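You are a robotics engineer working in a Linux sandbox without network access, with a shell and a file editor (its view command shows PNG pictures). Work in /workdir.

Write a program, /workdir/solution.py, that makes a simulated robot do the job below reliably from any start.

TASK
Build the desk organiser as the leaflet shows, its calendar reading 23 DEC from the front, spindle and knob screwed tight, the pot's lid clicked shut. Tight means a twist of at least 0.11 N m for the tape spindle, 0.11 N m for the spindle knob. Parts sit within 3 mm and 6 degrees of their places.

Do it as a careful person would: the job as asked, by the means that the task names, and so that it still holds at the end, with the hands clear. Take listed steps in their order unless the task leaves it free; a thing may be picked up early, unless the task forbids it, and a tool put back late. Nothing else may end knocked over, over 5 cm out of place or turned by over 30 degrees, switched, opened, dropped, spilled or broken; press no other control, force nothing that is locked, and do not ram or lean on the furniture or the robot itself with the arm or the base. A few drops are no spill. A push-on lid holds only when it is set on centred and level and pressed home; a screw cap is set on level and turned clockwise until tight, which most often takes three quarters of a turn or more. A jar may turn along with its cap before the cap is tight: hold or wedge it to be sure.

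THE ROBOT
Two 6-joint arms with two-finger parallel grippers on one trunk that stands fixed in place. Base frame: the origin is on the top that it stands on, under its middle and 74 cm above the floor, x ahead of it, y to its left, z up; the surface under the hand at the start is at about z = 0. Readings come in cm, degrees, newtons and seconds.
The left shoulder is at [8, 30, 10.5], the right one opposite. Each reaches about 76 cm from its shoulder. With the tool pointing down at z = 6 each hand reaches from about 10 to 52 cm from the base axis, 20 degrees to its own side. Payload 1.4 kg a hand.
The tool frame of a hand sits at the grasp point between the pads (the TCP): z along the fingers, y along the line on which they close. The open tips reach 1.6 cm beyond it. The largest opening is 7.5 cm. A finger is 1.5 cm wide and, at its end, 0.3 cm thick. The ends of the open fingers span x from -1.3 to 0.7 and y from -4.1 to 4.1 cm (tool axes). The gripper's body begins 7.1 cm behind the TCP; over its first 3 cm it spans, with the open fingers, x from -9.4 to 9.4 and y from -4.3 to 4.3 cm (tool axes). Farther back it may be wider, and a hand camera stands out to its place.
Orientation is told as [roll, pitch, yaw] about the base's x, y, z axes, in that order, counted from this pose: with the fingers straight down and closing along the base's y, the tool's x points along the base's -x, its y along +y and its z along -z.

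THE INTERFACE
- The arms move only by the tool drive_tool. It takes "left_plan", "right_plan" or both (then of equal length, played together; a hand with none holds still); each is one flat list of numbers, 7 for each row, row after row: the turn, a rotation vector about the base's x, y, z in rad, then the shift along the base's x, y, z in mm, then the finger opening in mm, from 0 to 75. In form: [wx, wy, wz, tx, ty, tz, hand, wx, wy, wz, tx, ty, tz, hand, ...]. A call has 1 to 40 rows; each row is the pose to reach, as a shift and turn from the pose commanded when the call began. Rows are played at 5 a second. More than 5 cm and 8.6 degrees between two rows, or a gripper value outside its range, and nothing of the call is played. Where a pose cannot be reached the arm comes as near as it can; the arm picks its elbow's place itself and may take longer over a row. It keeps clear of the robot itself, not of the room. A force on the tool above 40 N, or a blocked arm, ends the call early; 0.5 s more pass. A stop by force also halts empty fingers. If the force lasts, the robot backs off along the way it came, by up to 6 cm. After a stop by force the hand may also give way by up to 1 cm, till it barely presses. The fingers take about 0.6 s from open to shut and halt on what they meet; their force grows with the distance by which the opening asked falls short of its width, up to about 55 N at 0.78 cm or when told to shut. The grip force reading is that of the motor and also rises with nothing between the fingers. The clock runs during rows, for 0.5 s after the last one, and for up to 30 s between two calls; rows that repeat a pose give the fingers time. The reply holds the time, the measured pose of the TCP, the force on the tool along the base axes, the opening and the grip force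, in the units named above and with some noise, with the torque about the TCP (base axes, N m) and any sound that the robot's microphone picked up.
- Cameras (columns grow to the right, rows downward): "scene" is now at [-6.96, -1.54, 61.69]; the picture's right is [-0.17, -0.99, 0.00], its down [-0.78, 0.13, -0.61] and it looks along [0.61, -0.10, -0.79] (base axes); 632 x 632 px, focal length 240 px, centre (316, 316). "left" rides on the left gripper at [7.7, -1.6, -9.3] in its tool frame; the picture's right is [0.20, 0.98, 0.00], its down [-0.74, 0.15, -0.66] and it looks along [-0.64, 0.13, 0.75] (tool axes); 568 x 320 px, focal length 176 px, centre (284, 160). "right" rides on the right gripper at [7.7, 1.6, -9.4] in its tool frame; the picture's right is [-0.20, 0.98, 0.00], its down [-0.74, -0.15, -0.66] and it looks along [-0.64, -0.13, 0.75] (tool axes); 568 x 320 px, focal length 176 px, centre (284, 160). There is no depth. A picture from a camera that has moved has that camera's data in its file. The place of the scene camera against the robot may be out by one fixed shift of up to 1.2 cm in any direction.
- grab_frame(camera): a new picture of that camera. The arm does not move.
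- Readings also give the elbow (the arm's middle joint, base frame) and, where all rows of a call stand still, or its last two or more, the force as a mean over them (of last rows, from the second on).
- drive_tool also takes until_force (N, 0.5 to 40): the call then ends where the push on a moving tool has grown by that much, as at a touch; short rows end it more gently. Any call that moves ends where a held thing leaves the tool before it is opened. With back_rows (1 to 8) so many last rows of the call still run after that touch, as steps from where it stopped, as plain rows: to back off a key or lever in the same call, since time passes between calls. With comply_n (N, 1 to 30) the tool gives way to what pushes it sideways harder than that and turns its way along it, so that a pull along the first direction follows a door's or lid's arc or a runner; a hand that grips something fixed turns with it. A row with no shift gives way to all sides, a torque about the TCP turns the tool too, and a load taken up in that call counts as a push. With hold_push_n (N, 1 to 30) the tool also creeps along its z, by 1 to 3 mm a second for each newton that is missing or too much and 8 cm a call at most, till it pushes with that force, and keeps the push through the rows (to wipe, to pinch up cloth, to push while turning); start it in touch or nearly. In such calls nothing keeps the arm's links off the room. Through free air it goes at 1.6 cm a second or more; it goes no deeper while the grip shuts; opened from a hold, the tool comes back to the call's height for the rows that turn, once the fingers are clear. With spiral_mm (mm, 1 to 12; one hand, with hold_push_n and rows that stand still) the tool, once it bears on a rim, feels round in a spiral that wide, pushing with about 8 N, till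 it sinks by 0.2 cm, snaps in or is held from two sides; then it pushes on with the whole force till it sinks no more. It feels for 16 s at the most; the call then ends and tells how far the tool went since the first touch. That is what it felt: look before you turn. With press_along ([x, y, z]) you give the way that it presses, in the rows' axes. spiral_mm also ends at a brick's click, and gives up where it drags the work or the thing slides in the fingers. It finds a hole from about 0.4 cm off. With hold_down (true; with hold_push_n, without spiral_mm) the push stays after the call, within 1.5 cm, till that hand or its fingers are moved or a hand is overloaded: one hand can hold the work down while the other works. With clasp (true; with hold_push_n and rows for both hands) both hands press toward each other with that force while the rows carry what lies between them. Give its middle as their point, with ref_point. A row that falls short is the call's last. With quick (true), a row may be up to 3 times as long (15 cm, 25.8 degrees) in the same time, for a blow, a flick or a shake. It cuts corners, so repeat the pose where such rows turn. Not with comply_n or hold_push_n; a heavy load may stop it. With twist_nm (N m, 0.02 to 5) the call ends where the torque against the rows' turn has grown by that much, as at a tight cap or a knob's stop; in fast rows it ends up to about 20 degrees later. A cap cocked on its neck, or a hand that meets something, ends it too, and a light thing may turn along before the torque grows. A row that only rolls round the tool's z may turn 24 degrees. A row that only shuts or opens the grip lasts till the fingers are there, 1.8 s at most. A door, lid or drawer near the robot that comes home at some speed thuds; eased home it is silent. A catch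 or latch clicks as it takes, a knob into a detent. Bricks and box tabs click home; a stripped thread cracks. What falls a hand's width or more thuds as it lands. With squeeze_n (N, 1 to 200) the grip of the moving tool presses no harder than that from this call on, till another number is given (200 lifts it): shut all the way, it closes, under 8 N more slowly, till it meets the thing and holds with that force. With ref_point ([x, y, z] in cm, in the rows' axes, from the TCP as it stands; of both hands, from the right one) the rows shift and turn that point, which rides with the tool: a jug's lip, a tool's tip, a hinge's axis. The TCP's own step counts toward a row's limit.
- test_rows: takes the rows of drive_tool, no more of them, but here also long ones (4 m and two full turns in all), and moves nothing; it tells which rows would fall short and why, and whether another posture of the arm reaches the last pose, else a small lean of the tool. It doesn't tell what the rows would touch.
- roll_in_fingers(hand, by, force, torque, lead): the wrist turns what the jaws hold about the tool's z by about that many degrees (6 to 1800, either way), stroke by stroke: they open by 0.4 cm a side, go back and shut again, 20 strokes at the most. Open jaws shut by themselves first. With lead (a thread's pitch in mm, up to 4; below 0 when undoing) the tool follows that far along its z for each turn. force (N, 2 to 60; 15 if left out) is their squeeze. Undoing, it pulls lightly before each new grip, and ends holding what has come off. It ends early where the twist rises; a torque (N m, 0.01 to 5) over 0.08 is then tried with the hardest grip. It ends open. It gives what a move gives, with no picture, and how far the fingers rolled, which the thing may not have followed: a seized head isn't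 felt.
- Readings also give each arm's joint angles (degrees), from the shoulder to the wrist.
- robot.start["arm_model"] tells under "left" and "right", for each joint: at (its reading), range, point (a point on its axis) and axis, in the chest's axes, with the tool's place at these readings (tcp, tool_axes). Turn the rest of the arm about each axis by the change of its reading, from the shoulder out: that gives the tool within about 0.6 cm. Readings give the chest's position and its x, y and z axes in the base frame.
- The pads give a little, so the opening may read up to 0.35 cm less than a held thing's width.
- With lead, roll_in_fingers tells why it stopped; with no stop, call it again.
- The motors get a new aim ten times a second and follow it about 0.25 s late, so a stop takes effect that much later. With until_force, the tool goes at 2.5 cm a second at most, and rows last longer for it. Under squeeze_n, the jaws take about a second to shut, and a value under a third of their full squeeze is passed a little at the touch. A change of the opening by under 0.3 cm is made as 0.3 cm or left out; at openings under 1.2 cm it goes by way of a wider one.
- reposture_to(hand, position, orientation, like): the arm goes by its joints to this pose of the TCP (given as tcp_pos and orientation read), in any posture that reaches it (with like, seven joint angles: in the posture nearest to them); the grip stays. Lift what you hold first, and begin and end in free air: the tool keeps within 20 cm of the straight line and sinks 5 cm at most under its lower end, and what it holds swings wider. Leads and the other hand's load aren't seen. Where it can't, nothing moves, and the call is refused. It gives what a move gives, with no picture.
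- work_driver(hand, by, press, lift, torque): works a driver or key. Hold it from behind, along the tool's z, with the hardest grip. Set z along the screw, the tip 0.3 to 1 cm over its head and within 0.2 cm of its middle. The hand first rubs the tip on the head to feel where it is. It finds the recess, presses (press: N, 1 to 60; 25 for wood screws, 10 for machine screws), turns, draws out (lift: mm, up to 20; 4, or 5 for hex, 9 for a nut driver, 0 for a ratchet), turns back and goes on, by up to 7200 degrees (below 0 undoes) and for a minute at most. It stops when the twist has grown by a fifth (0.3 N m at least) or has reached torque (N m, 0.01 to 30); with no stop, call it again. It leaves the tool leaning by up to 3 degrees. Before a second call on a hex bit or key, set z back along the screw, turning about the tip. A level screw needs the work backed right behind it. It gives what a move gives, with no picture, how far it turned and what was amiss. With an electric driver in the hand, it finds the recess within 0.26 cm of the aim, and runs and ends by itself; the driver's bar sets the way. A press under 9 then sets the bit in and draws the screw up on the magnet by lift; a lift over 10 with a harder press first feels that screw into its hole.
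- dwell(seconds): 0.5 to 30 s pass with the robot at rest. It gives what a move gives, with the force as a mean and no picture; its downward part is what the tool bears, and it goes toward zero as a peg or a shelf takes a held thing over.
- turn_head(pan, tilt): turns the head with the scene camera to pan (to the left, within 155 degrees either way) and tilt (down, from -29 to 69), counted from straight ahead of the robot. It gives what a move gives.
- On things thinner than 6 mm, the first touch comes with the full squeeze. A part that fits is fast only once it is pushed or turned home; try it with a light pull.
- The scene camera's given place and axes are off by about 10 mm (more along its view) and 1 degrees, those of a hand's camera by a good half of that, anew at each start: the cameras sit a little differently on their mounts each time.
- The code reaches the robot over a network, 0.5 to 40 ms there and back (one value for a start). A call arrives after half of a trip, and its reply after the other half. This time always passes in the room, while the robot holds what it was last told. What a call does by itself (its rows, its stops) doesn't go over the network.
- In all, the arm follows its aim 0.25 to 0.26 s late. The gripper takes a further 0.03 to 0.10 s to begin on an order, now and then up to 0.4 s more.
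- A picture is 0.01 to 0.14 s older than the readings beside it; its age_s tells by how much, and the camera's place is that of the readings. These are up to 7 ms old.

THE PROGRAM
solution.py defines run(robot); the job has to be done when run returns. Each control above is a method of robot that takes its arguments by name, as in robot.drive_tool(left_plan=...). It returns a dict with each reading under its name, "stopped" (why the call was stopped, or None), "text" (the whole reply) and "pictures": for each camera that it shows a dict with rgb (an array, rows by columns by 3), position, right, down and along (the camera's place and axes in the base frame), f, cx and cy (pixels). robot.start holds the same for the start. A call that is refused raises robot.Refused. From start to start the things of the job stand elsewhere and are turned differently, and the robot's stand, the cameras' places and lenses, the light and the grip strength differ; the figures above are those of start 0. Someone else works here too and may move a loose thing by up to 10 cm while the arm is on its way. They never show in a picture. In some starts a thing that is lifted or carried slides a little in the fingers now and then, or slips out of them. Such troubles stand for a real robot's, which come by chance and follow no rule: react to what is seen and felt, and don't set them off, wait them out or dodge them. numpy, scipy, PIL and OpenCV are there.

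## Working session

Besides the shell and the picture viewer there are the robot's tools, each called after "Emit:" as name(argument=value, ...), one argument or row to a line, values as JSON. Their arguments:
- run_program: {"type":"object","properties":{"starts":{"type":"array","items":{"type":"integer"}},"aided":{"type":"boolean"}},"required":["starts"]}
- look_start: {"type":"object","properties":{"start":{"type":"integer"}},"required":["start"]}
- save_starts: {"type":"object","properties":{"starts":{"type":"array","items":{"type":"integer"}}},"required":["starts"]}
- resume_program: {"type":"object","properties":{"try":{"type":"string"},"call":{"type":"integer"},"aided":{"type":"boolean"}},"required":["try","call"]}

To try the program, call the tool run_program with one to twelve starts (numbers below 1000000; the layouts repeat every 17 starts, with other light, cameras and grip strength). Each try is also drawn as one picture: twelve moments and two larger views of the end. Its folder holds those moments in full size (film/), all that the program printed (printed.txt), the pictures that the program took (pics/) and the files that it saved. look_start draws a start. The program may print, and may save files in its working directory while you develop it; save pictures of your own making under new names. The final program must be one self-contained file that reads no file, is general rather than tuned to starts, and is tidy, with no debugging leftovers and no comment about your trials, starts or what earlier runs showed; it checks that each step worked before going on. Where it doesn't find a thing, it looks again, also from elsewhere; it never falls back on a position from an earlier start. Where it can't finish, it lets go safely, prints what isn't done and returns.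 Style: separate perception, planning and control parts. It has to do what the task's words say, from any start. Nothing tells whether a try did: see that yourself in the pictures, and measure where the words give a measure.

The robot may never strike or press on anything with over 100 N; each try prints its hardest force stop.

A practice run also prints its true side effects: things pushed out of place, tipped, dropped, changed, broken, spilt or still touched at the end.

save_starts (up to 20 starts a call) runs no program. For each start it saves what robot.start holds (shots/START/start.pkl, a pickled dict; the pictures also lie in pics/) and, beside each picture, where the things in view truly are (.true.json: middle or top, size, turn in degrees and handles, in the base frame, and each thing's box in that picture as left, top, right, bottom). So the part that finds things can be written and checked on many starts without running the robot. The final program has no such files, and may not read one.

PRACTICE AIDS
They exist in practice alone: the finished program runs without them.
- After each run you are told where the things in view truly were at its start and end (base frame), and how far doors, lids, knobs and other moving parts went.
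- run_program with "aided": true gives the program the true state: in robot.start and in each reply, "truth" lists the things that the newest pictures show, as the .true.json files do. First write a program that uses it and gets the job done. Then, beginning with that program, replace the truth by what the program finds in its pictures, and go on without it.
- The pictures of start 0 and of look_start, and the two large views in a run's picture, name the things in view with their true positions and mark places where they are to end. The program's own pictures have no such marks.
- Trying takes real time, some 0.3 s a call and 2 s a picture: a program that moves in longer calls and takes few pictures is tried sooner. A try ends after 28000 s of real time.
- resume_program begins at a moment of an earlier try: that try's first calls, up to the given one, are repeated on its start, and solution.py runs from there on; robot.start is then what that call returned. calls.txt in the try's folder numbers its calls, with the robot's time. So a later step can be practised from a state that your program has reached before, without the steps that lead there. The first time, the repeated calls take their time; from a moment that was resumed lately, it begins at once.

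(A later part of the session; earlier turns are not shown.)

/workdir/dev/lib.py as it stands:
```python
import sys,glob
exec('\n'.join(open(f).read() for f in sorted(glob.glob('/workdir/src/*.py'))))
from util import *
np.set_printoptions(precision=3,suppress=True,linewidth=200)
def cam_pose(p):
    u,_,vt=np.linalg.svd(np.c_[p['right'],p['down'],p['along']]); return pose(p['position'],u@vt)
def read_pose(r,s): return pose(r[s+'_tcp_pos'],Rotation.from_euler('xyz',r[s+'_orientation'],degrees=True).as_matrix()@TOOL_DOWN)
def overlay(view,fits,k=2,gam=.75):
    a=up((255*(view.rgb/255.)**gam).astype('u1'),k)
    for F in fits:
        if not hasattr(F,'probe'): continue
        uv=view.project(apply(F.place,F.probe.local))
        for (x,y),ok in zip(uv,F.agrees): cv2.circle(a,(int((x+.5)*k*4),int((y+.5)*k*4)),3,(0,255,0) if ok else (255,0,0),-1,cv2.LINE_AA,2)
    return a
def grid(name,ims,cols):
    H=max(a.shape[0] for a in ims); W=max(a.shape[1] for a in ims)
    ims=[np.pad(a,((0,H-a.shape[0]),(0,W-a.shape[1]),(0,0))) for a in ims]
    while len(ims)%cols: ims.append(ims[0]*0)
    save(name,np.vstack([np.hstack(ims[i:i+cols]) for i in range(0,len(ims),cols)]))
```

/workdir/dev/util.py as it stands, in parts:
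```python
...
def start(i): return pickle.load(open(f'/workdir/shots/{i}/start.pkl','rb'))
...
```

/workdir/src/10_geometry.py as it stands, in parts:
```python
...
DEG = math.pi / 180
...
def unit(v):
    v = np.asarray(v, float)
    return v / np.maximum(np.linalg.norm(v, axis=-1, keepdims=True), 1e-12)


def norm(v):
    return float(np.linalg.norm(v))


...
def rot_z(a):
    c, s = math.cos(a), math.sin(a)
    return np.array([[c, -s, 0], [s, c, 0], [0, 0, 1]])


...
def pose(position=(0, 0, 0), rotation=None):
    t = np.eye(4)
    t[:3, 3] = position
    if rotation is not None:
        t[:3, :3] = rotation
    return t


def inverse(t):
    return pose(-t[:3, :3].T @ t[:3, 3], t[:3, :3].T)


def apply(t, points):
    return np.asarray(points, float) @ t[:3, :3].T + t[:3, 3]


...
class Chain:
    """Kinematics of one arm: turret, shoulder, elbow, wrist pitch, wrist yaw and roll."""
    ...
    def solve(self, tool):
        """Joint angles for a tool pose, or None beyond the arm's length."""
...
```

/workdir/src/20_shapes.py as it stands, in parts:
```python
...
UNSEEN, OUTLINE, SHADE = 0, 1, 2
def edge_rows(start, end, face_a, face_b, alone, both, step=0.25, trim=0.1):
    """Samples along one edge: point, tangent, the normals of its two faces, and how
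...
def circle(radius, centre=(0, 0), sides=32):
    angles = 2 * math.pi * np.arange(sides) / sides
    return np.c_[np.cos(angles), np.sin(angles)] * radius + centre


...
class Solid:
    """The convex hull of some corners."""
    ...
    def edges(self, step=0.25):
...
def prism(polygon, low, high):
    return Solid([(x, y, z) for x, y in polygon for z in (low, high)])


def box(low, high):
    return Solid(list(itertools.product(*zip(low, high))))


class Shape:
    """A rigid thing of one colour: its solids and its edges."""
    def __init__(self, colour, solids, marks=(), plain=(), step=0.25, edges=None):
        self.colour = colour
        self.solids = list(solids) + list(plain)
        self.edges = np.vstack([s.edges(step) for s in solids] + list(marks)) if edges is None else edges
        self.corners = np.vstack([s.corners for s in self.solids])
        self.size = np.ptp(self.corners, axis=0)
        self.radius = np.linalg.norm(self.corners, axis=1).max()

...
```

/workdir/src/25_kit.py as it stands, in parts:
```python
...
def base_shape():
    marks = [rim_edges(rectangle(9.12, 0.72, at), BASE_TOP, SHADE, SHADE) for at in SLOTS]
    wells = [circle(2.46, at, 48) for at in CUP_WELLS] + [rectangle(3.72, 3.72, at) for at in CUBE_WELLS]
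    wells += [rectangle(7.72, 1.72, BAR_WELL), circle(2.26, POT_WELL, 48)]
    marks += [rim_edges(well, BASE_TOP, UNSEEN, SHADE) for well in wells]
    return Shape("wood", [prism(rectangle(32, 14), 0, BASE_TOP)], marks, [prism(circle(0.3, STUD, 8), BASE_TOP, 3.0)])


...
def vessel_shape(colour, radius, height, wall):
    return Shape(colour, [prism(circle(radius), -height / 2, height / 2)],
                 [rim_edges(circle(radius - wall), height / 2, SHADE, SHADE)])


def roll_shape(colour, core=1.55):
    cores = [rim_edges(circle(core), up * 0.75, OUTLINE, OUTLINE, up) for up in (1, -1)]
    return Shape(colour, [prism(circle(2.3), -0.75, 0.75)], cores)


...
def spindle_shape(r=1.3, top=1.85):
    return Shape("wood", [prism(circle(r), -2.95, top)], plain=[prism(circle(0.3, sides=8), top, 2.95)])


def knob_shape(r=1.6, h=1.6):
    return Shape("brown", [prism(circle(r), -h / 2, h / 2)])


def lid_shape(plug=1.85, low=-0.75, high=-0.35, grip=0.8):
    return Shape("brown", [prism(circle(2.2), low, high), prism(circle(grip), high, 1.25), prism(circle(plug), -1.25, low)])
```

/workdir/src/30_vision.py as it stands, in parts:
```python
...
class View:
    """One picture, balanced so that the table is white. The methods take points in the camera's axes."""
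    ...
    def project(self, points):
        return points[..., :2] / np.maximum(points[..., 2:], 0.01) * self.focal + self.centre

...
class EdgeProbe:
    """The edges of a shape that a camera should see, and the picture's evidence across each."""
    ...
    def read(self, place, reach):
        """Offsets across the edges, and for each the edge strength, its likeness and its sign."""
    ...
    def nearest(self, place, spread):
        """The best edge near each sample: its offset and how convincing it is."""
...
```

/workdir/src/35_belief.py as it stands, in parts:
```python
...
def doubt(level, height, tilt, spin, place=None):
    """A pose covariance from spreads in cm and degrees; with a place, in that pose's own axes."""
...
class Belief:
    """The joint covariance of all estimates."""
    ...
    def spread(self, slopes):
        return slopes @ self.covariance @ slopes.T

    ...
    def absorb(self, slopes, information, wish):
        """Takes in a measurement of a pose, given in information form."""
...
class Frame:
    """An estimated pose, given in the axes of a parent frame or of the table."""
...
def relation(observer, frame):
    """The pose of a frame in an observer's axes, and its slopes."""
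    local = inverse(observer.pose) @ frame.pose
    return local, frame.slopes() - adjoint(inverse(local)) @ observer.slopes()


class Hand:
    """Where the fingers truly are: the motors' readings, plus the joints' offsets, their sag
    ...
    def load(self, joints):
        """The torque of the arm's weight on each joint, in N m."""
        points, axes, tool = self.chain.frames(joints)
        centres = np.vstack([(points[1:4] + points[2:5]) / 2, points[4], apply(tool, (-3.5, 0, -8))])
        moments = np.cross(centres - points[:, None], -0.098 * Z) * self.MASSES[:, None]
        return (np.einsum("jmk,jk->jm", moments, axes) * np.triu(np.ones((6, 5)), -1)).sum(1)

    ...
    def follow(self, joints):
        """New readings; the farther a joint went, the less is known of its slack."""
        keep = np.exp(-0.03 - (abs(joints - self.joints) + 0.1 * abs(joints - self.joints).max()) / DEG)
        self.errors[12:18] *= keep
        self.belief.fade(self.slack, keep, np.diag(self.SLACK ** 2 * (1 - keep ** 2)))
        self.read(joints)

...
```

View /workdir/v/a.png

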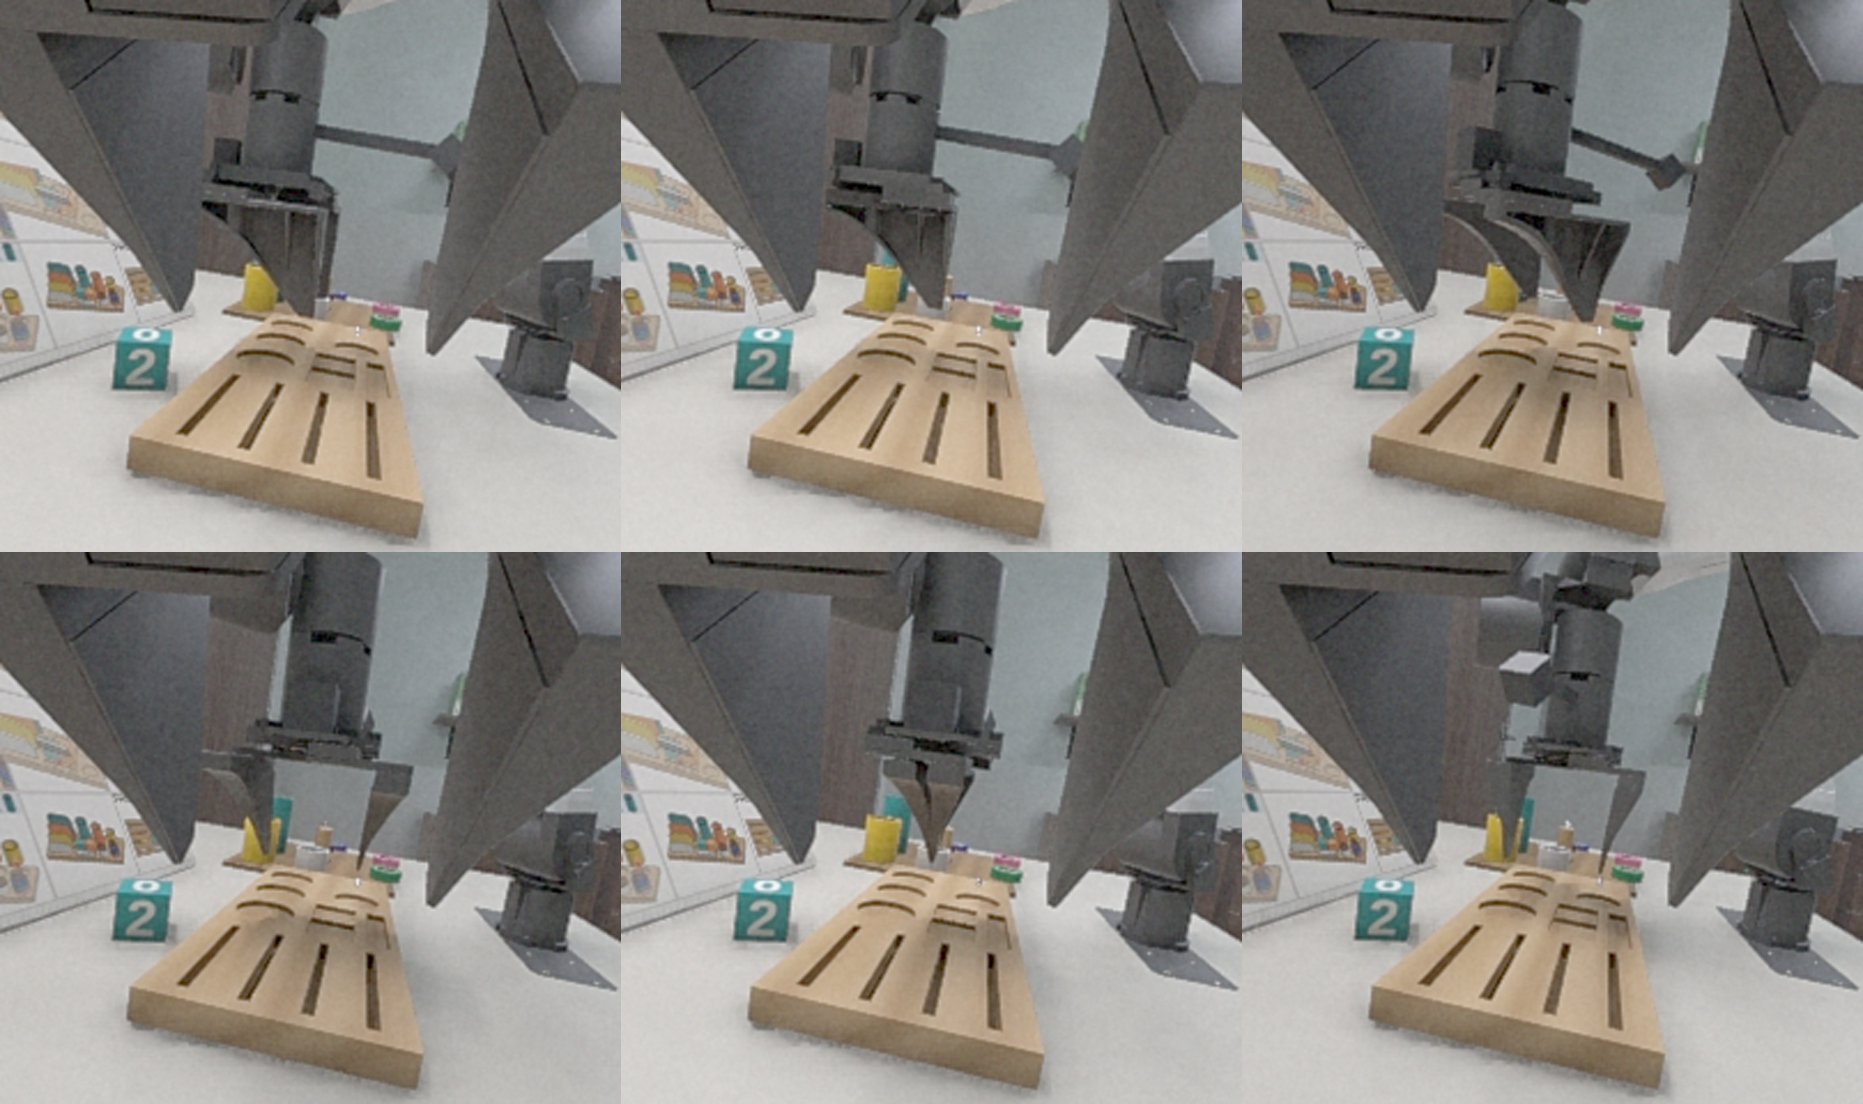

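View /workdir/v/b.png

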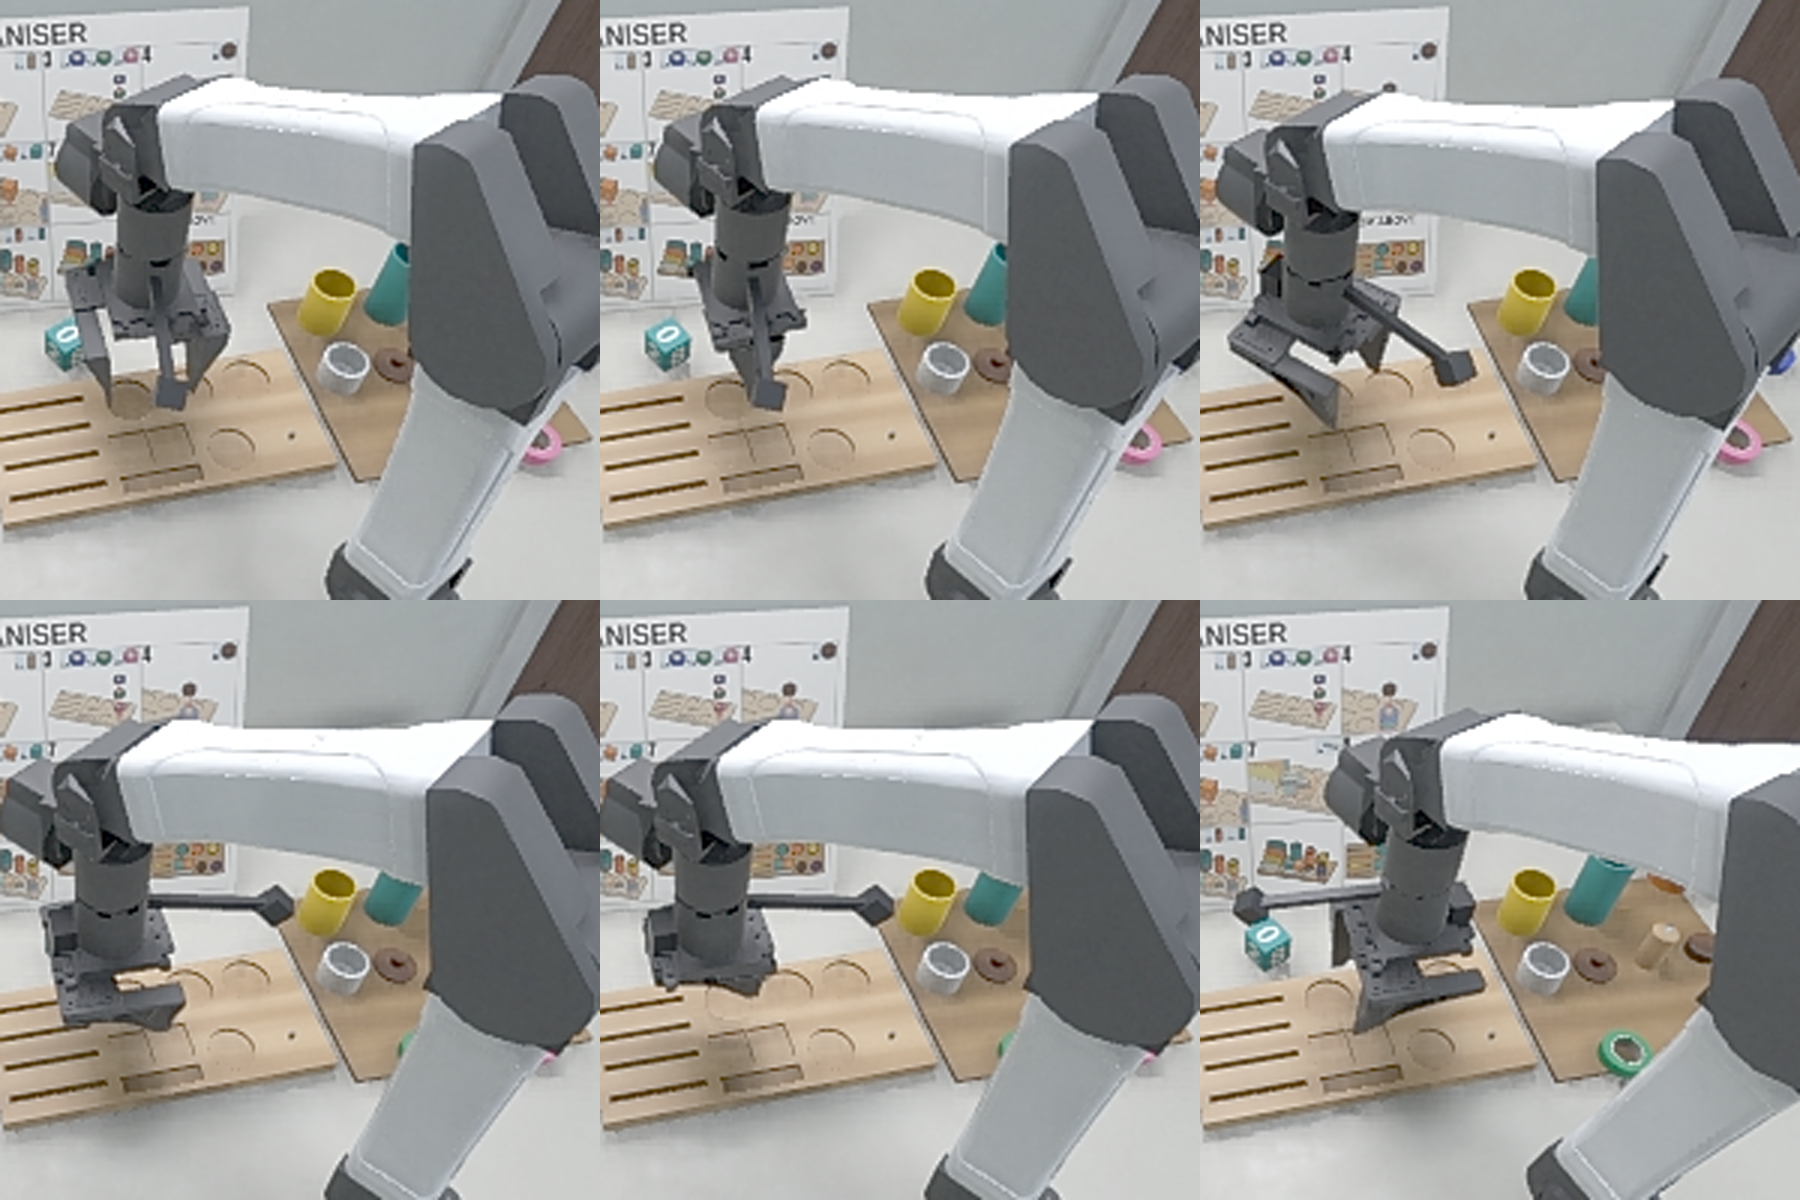

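```bash
cd /workdir; cat > src/24_gripper.py <<'E'
# ---------------------------------------------------------------------------
# The gripper, in the tool's axes
# ---------------------------------------------------------------------------

WIDEST = 7.5
# Sections of a finger: z, the x of its belly, and its thickness. Its back lies at x = 0.7.
FINGER = np.array([(1.6, -0.55, 0.28), (0.8, -1.24, 0.42), (-0.5, -2.22, 0.65), (-1.2, -2.7, 0.8),
                   (-2.0, -3.24, 1.13), (-3.4, -4.5, 1.71), (-4.8, -5.9, 2.29), (-5.8, -7.3, 2.45),
                   (-6.3, -9.2, 2.45), (-7.1, -9.2, 2.45)])


def finger_solid(first, last, side):
    return Solid([(x, side * y, z) for z, belly, thickness in FINGER[first:last + 1]
                  for x in (belly, 0.7) for y in (0, thickness)])


FINGER_SOLIDS = [(side, finger_solid(*span, side)) for side in (1, -1) for span in ((0, 3), (3, 7), (7, 9))]
RAIL = box((-9.4, -4.3, -9.3), (0.7, 4.3, -7.1))
MOTOR = prism(circle(3.0, (-4.4, 0), 12), -19.0, -9.3)


def finger_shape(opening):
    """The fingers' edges as the hand's own camera sees them."""
    rows = []
    for side in (1, -1):
        def at(x, y, z):
            return x, side * (y + opening / 2), z
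        for a, b in ((at(0.7, 0.3, 1.45), at(0.7, 0.74, -1.0)), (at(0.7, 0.88, -1.4), at(0.7, 2.29, -4.8))):
            rows.append(edge_rows(a, b, X, side * Y, OUTLINE, UNSEEN, trim=0))
        belly = [at(-0.64, 0, 1.45), at(-1.24, 0, 0.8), at(-2.22, 0, -0.5), at(-3.24, 0, -2.0)]
        for a, b in zip(belly, belly[1:]):
            rows.append(edge_rows(a, b, -side * Y, unit((-1, 0, 0.7)), OUTLINE, UNSEEN, trim=0))
        rows.append(edge_rows(at(0.7, 0, 1.6), at(0.7, 0.16, 1.6), X, Z, OUTLINE, UNSEEN))
    return Shape("black", [], edges=np.vstack(rows))


def gripper_solids(opening):
    """The gripper's solids, each with its pose in the tool's axes."""
    fingers = [(solid, pose(side * opening / 2 * Y)) for side, solid in FINGER_SOLIDS]
    return fingers + [(RAIL, np.eye(4)), (MOTOR, np.eye(4))]
E
python3 - <<'E'
s=open('/workdir/src/20_shapes.py').read()
s=s.replace('''        self.corners = np.vstack([s.corners for s in self.solids])
''','''        self.corners = np.vstack([s.corners for s in self.solids] or [self.edges[:, :3]])
''')
open('/workdir/src/20_shapes.py','w').write(s)
E
cd dev; cat > mw.py <<'E'
# small measuring world
from lib import *
FLOOR=doubt(.012,.03,.05,.05)
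class MW:
    def __init__(s,st):
        s.b=Belief(); s.h={}; s.c={}; s.M={}; s.bodies={}; s.white={}
        for k in('left','right'):
            T=read_pose(st,k); s.h[k]=Hand(s.b,Chain(st['arm_model'][k]['point'][0]),T); s.M[k]=inverse(T)@cam_pose(st['pictures'][k])
            s.c[k]=Frame(s.b,s.M[k],doubt(.6,.6,.5,.5),s.h[k])
        s.c['scene']=Frame(s.b,cam_pose(st['pictures']['scene']),doubt(.8,1.2,1,1))
    def add(s,n,shape,T,cov):
        f=Frame(s.b,T,cov); f.shape=shape; s.bodies[n]=f; return f
    def fit(s,v,shape,frame,bl,use=True):
        c=s.c[v.camera]; Zp,H=relation(c,frame); F=Fit(v,shape,Zp,s.b.spread(H)+FLOOR,c.pose[2,:3],bl)
        if use and F.quality>.55:
            K=np.linalg.inv(np.eye(6)+F.information@FLOOR); s.b.absorb(H,K@F.information,K@F.wish)
        return F
    def look(s,k,p,opening=None,names=None,use=True):
        v=View(k,p,s.white.get(k)); s.white[k]=v.white; fits={}; c=s.c[k]
        if k!='scene':
            h=s.h[k]; h.follow(h.chain.solve(cam_pose(p)@inverse(s.M[k]))); h.opening=opening
            if opening>5 and use: fits['fingers']=s.fit(v,finger_shape(opening),h,[])
        for n in names or s.bodies:
            f=s.bodies[n]; ic=inverse(c.pose)
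            bl=[(so,ic@h.pose@T,.15) for h in s.h.values() for so,T in gripper_solids(h.opening)]
            bl+=[(so,ic@o.pose,.02) for m,o in s.bodies.items() if m!=n for so in o.shape.solids]
            fits[n]=s.fit(v,f.shape,f,bl,use)
        return v,fits
    def ray(s,k,v,uv):
        C=s.c[k].pose; return C[:3,3],unit(C[:3,:3]@np.r_[(np.array(uv)-v.centre)/v.focal,1])
def draw(a,k,v,C,shape,T,col=(255,0,255)):
    P=apply(inverse(C)@T,shape.edges[:,:3]); 
    for x,y in v.project(P[P[:,2]>1]): 
        if abs(x)+abs(y)<4000: cv2.circle(a,(int((x+.5)*k*4),int((y+.5)*k*4)),3,col,-1,cv2.LINE_AA,2)
E
cat > m3.py <<'E'
from mw import *
st=start(0); w=MW(st)
log=pickle.load(open('../runs/004_start0/log.pkl','rb'))
w.add('base',base_shape(),pose([28.4,-18.3,0],rot_z(-89*DEG)),doubt(.02,.005,.01,.3))
def part(n,sh,p): w.add(n,sh,pose(p),doubt(.04,.03,.3,.01))
part('teal',vessel_shape('teal',2.4,9,.25),[39.3,-48.5,5.3]); part('yellow',vessel_shape('yellow',2.4,6,.25),[39.3,-40.5,3.8]); part('orange',vessel_shape('orange',2.4,7.5,.25),[42.1,-60.5,4.55])
part('pot',vessel_shape('white',2.2,3.2,.25),[31.5,-39.2,2.4]); part('pink',roll_shape('pink'),[20.5,-54,1.55]); part('green',roll_shape('green'),[21.1,-43.1,1.55]); part('blue',roll_shape('blue'),[29.9,-65,.75])
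out=[];V=[]
for rnd in range(2):
  for e in [e for e in log if e['tag']=='parts']:
    v,f=w.look('right',e['pic'],e['r']['right_opening'])
    if rnd: print({n:(round(F.quality,2),int(F.length),round(F.surprise)) for n,F in f.items() if F.length}); out.append(overlay(v,f.values(),1.7)); V.append((e['pic'],w.c['right'].pose))
print(w.h['right'].errors/DEG, w.c['right'].local[:3,3])
for n,b in w.bodies.items(): print(n,b.pose[:3,3])
grid('a',out,2); pickle.dump(V,open('m3.pkl','wb'))
E
OMP_NUM_THREADS=1 python3 m3.py
```

```text
{'fingers': (0.98, 253, 0), 'base': (0.99, 1806, 2), 'teal': (1.0, 62, 0), 'orange': (0.91, 217, 1), 'pot': (1.0, 88, 1), 'pink': (0.96, 97, 0), 'green': (0.96, 294, 0), 'blue': (0.94, 164, 0)}
{'fingers': (0.98, 253, 0), 'base': (0.99, 699, 5), 'teal': (0.95, 121, 0), 'yellow': (0.93, 81, 0), 'orange': (0.95, 62, 0), 'pot': (0.98, 195, 1), 'blue': (0.58, 86, 0)}
{'fingers': (0.99, 253, 0), 'base': (1.0, 534, 0), 'teal': (0.93, 313, 0), 'yellow': (0.95, 172, 0), 'orange': (0.97, 37, 0), 'pot': (0.97, 272, 1), 'pink': (0.9, 227, 0), 'green': (1.0, 71, 0), 'blue': (0.99, 195, 1)}
{'fingers': (1.0, 253, 0), 'base': (1.0, 61, 1), 'teal': (0.99, 166, 1), 'yellow': (0.95, 362, 1), 'orange': (0.96, 254, 0), 'pot': (0.97, 263, 1), 'pink': (0.93, 279, 1), 'blue': (1.0, 118, 0)}
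{'fingers': (0.99, 253, 0), 'teal': (1.0, 485, 1), 'yellow': (0.88, 43, 0), 'orange': (0.94, 105, 1), 'pot': (0.95, 80, 0), 'pink': (0.9, 153, 0), 'green': (0.98, 273, 0), 'blue': (0.99, 175, 0)}
{'fingers': (0.98, 253, 0), 'teal': (0.98, 521, 1), 'yellow': (0.82, 133, 0), 'orange': (1.0, 98, 0), 'pink': (0.87, 59, 0), 'blue': (1.0, 209, 1)}
[ 0.358  0.178  0.25   1.72   0.117  1.016  0.     0.048  0.033  0.657  1.146  0.2   -0.009  0.011  0.01   0.026 -0.067  0.023 60.703 -8.322 -8.004 -0.248 -0.796  0.032] [ 7.805  1.649 -9.234]
base [ 28.399 -18.281   0.005]
teal [ 39.332 -48.489   5.268]
yellow [ 39.32  -40.476   3.761]
orange [ 42.132 -60.532   4.554]
pot [ 31.494 -39.167   2.329]
pink [ 20.455 -54.017   1.524]
green [ 21.058 -43.079   1.504]
blue [ 29.911 -65.115   0.764]
```

View /workdir/v/a.png

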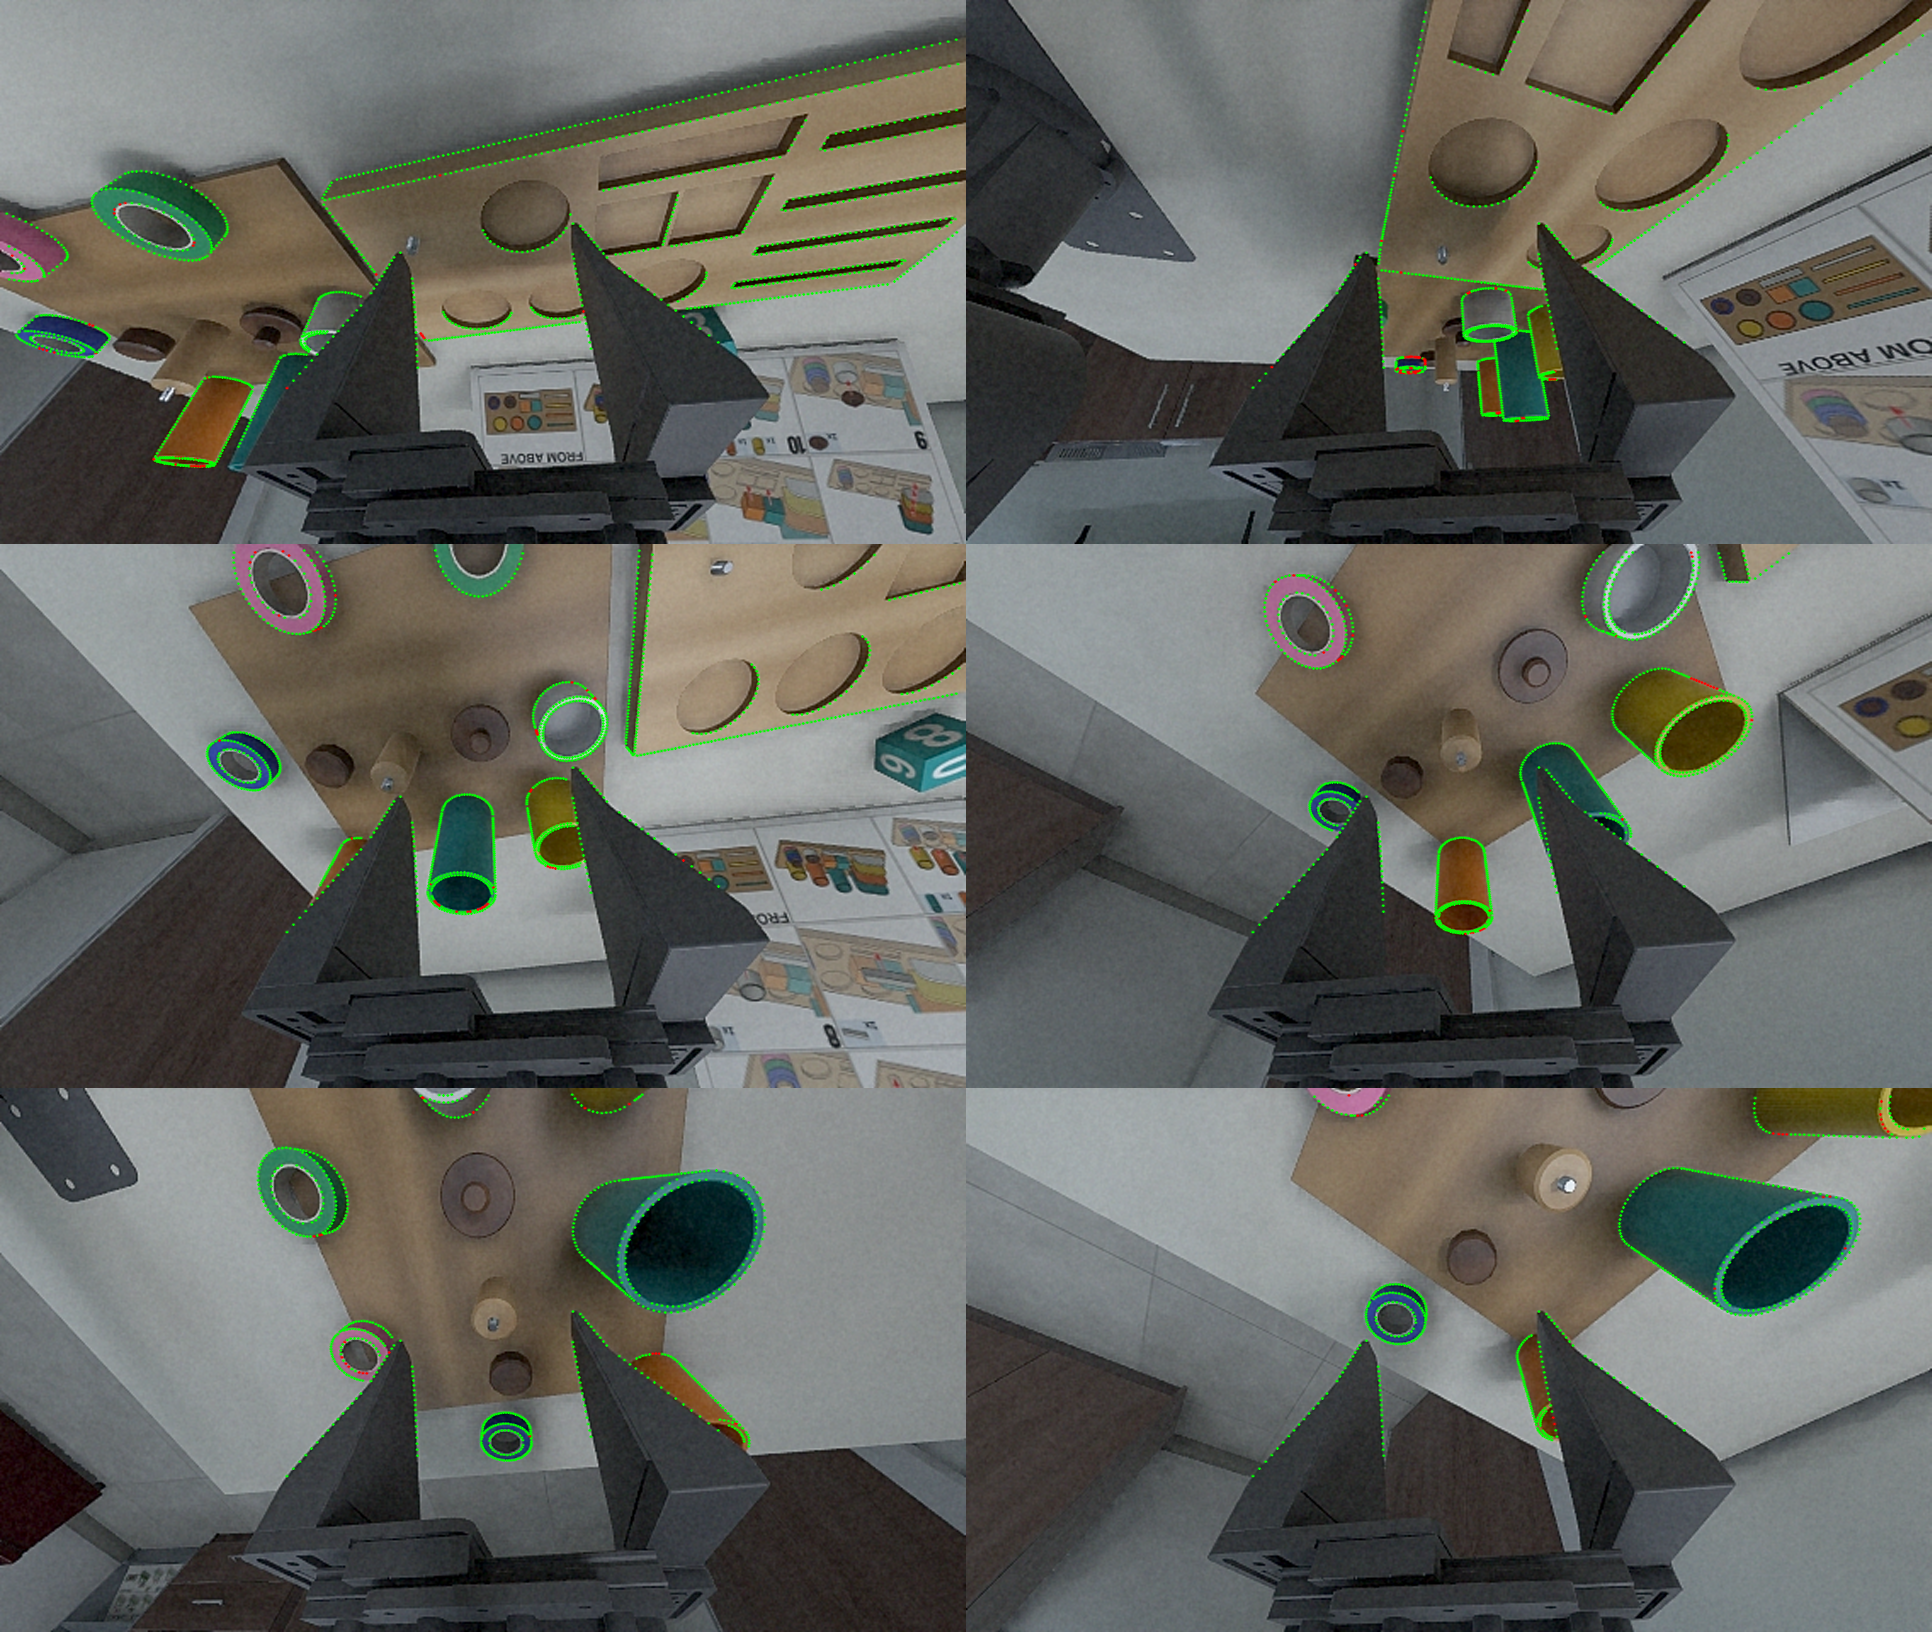

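```bash
cd /workdir/dev; cat > m4.py <<'E'
from mw import *
from scipy import optimize
V=[(View('right',p),C) for p,C in pickle.load(open('m3.pkl','rb'))]
def ray(x,y):
    i=int(y//544)*2+int(x//966); v,C=V[i]; uv=np.array([x%966,y%544])/1.7-.5
    return C[:3,3],unit(C[:3,:3]@np.r_[(uv-v.centre)/v.focal,1])
def at(x,y,z): o,d=ray(x,y); return o+d*(z-o[2])/d[2]
def tri(*pts):
    A=np.zeros((3,3)); b=np.zeros(3)
    for p in pts: o,d=ray(*p); M=np.eye(3)-np.outer(d,d); A+=M; b+=M@o
    return np.linalg.solve(A,b)
print('tray',at(190,607,.8),at(1256,692,.8),at(1291,1180,.8),at(282,163,.8),at(435,366,.8),at(1570,1372,.8),at(423,1411,.8),at(580,1392,.8))
print('leaflet',at(1779,691,0),at(1663,277,0),at(1790,844,0),at(466,365,0),at(900,340,0))
print('table',at(1535,975,0),at(1150,358,0),at(225,1494,0),at(1000,640,0),at(900,1447,0))
def fitp(name,make,x0,views=range(6),blockers=True):
    x=np.array(x0,float)
    for it in range(8):
        sp=2.5 if it<3 else 1.2
        sh,T=make(x); rows=[];rhs=[]
        ds=[make(x+.003*e) for e in np.eye(len(x))]
        for i in views:
            v,C=V[i]; ic=inverse(C); M=pose((7.805,1.649,-9.234),NOMR); bl=[(so,inverse(M)@t,.2) for so,t in gripper_solids(7.5)]
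            pr=EdgeProbe(v,sh,ic@T,C[2,:3],bl)
            if len(pr.local)<5: continue
            off,me=pr.nearest(ic@T,sp); idx=[np.argmin(np.linalg.norm(sh.edges[:,:3]-l,axis=1)) for l in pr.local]
            u0=v.project(apply(ic@T,pr.local)); J=[]
            for s2,T2 in ds:
                near=s2.edges[[np.argmin(np.linalg.norm(s2.edges[:,:3]-l,axis=1)) for l in pr.local],:3]
                J.append(((v.project(apply(ic@T2,near))-u0)*pr.normal).sum(1)/.003)
            J=np.array(J).T; wt=np.sqrt(me/(1+(off/(.5*sp))**2)**2)*(abs(J).max(1)<40)
            rows.append(J*wt[:,None]); rhs.append(off*wt)
        J=np.vstack(rows); r=np.concatenate(rhs); H=J.T@J+np.eye(len(x))*3; x+=np.linalg.solve(H,J.T@r)
    print(name,x,'+-',np.sqrt(np.diag(np.linalg.inv(H)))*.4); return make(x)
st=start(0); NOMR=(inverse(read_pose(st,'right'))@cam_pose(st['pictures']['right']))[:3,:3]
o=[]
o.append(fitp('spindle xy r top',lambda x:(spindle_shape(x[2],x[3]),pose([x[0],x[1],3.75])),[31.5,-51.6,1.3,1.85]))
k=at(330,765,2); print(k)
o.append(fitp('knob xy r h',lambda x:(knob_shape(x[2],x[3]),pose([x[0],x[1],.8+x[3]/2])),[k[0],k[1],1.6,1.6]))
o.append(fitp('lid',lambda x:(lid_shape(*x[2:]),pose([x[0],x[1],2.05])),[31.5,-45.4,1.85,-.75,-.35,.8]))
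o.append(fitp('teal wall',lambda x:(vessel_shape('teal',x[3],9,x[2]),pose([x[0],x[1],5.3])),[39.3,-48.5,.25,2.4]))
o.append(fitp('pot wall',lambda x:(vessel_shape('white',x[3],x[4],x[2]),pose([x[0],x[1],.8+x[4]/2])),[31.5,-39.2,.25,2.2,3.2]))
o.append(fitp('core',lambda x:(roll_shape('green',x[2]),pose([x[0],x[1],1.55])),[21.1,-43.1,1.5]))
ims=[]
for sh,T in o[:3]:
    for i in (0,1,2,3,4,5):
        v,C=V[i]; a=up((255*(v.rgb/255.)**.7).astype('u1'),6); pr=EdgeProbe(v,sh,inverse(C)@T,C[2,:3],[]); b=a.copy()
        for x,y in v.project(apply(inverse(C)@T,pr.local)): cv2.circle(a,(int((x+.5)*6),int((y+.5)*6)),1,(0,255,0),-1)
        c=np.clip((v.project(apply(inverse(C),T[:3,3]))*6).astype(int),150,[568*6-150,320*6-150]); ims.append(a[c[1]-150:c[1]+150,c[0]-150:c[0]+150][::-1,::-1])
grid('a',ims,6)
E
OMP_NUM_THREADS=1 python3 m4.py
```

```text
tray [ 20.046 -60.871   0.8  ] [ 19.968 -60.814   0.8  ] [ 20.017 -61.013   0.8  ] [ 19.917 -35.662   0.8  ] [ 42.643 -35.973   0.8  ] [ 45.687 -60.598   0.8  ] [ 22.974 -61.03    0.8  ] [ 36.815 -60.954   0.8  ]
leaflet [ 45.196 -32.861   0.   ] [ 45.367 -32.794   0.   ] [ 64.225 -34.46    0.   ] [ 44.845 -33.283   0.   ] [48.825  8.968  0.   ]
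table [ 73.038 -70.561   0.   ] [ -6.037 -70.122   0.   ] [ -6.507 -70.856   0.   ] [  6.66  -70.992   0.   ] [ 63.596 -71.455   0.   ]
spindle xy r top [ 31.496 -51.608   1.298   1.843] +- [0.005 0.005 0.004 0.009]
[ 31.189 -57.485   2.   ]
knob xy r h [ 31.508 -57.853   1.683   1.408] +- [0.007 0.009 0.005 0.013]
lid [ 31.488 -45.395   2.112  -0.768  -0.317   0.804] +- [0.005 0.005 0.009 0.021 0.01  0.006]
teal wall [ 39.308 -48.472   0.246   2.393] +- [0.003 0.002 0.003 0.002]
pot wall [ 31.495 -39.175   0.247   2.18    3.093] +- [0.004 0.004 0.005 0.003 0.006]
core [ 21.064 -43.061   1.494] +- [0.004 0.004 0.006]
```

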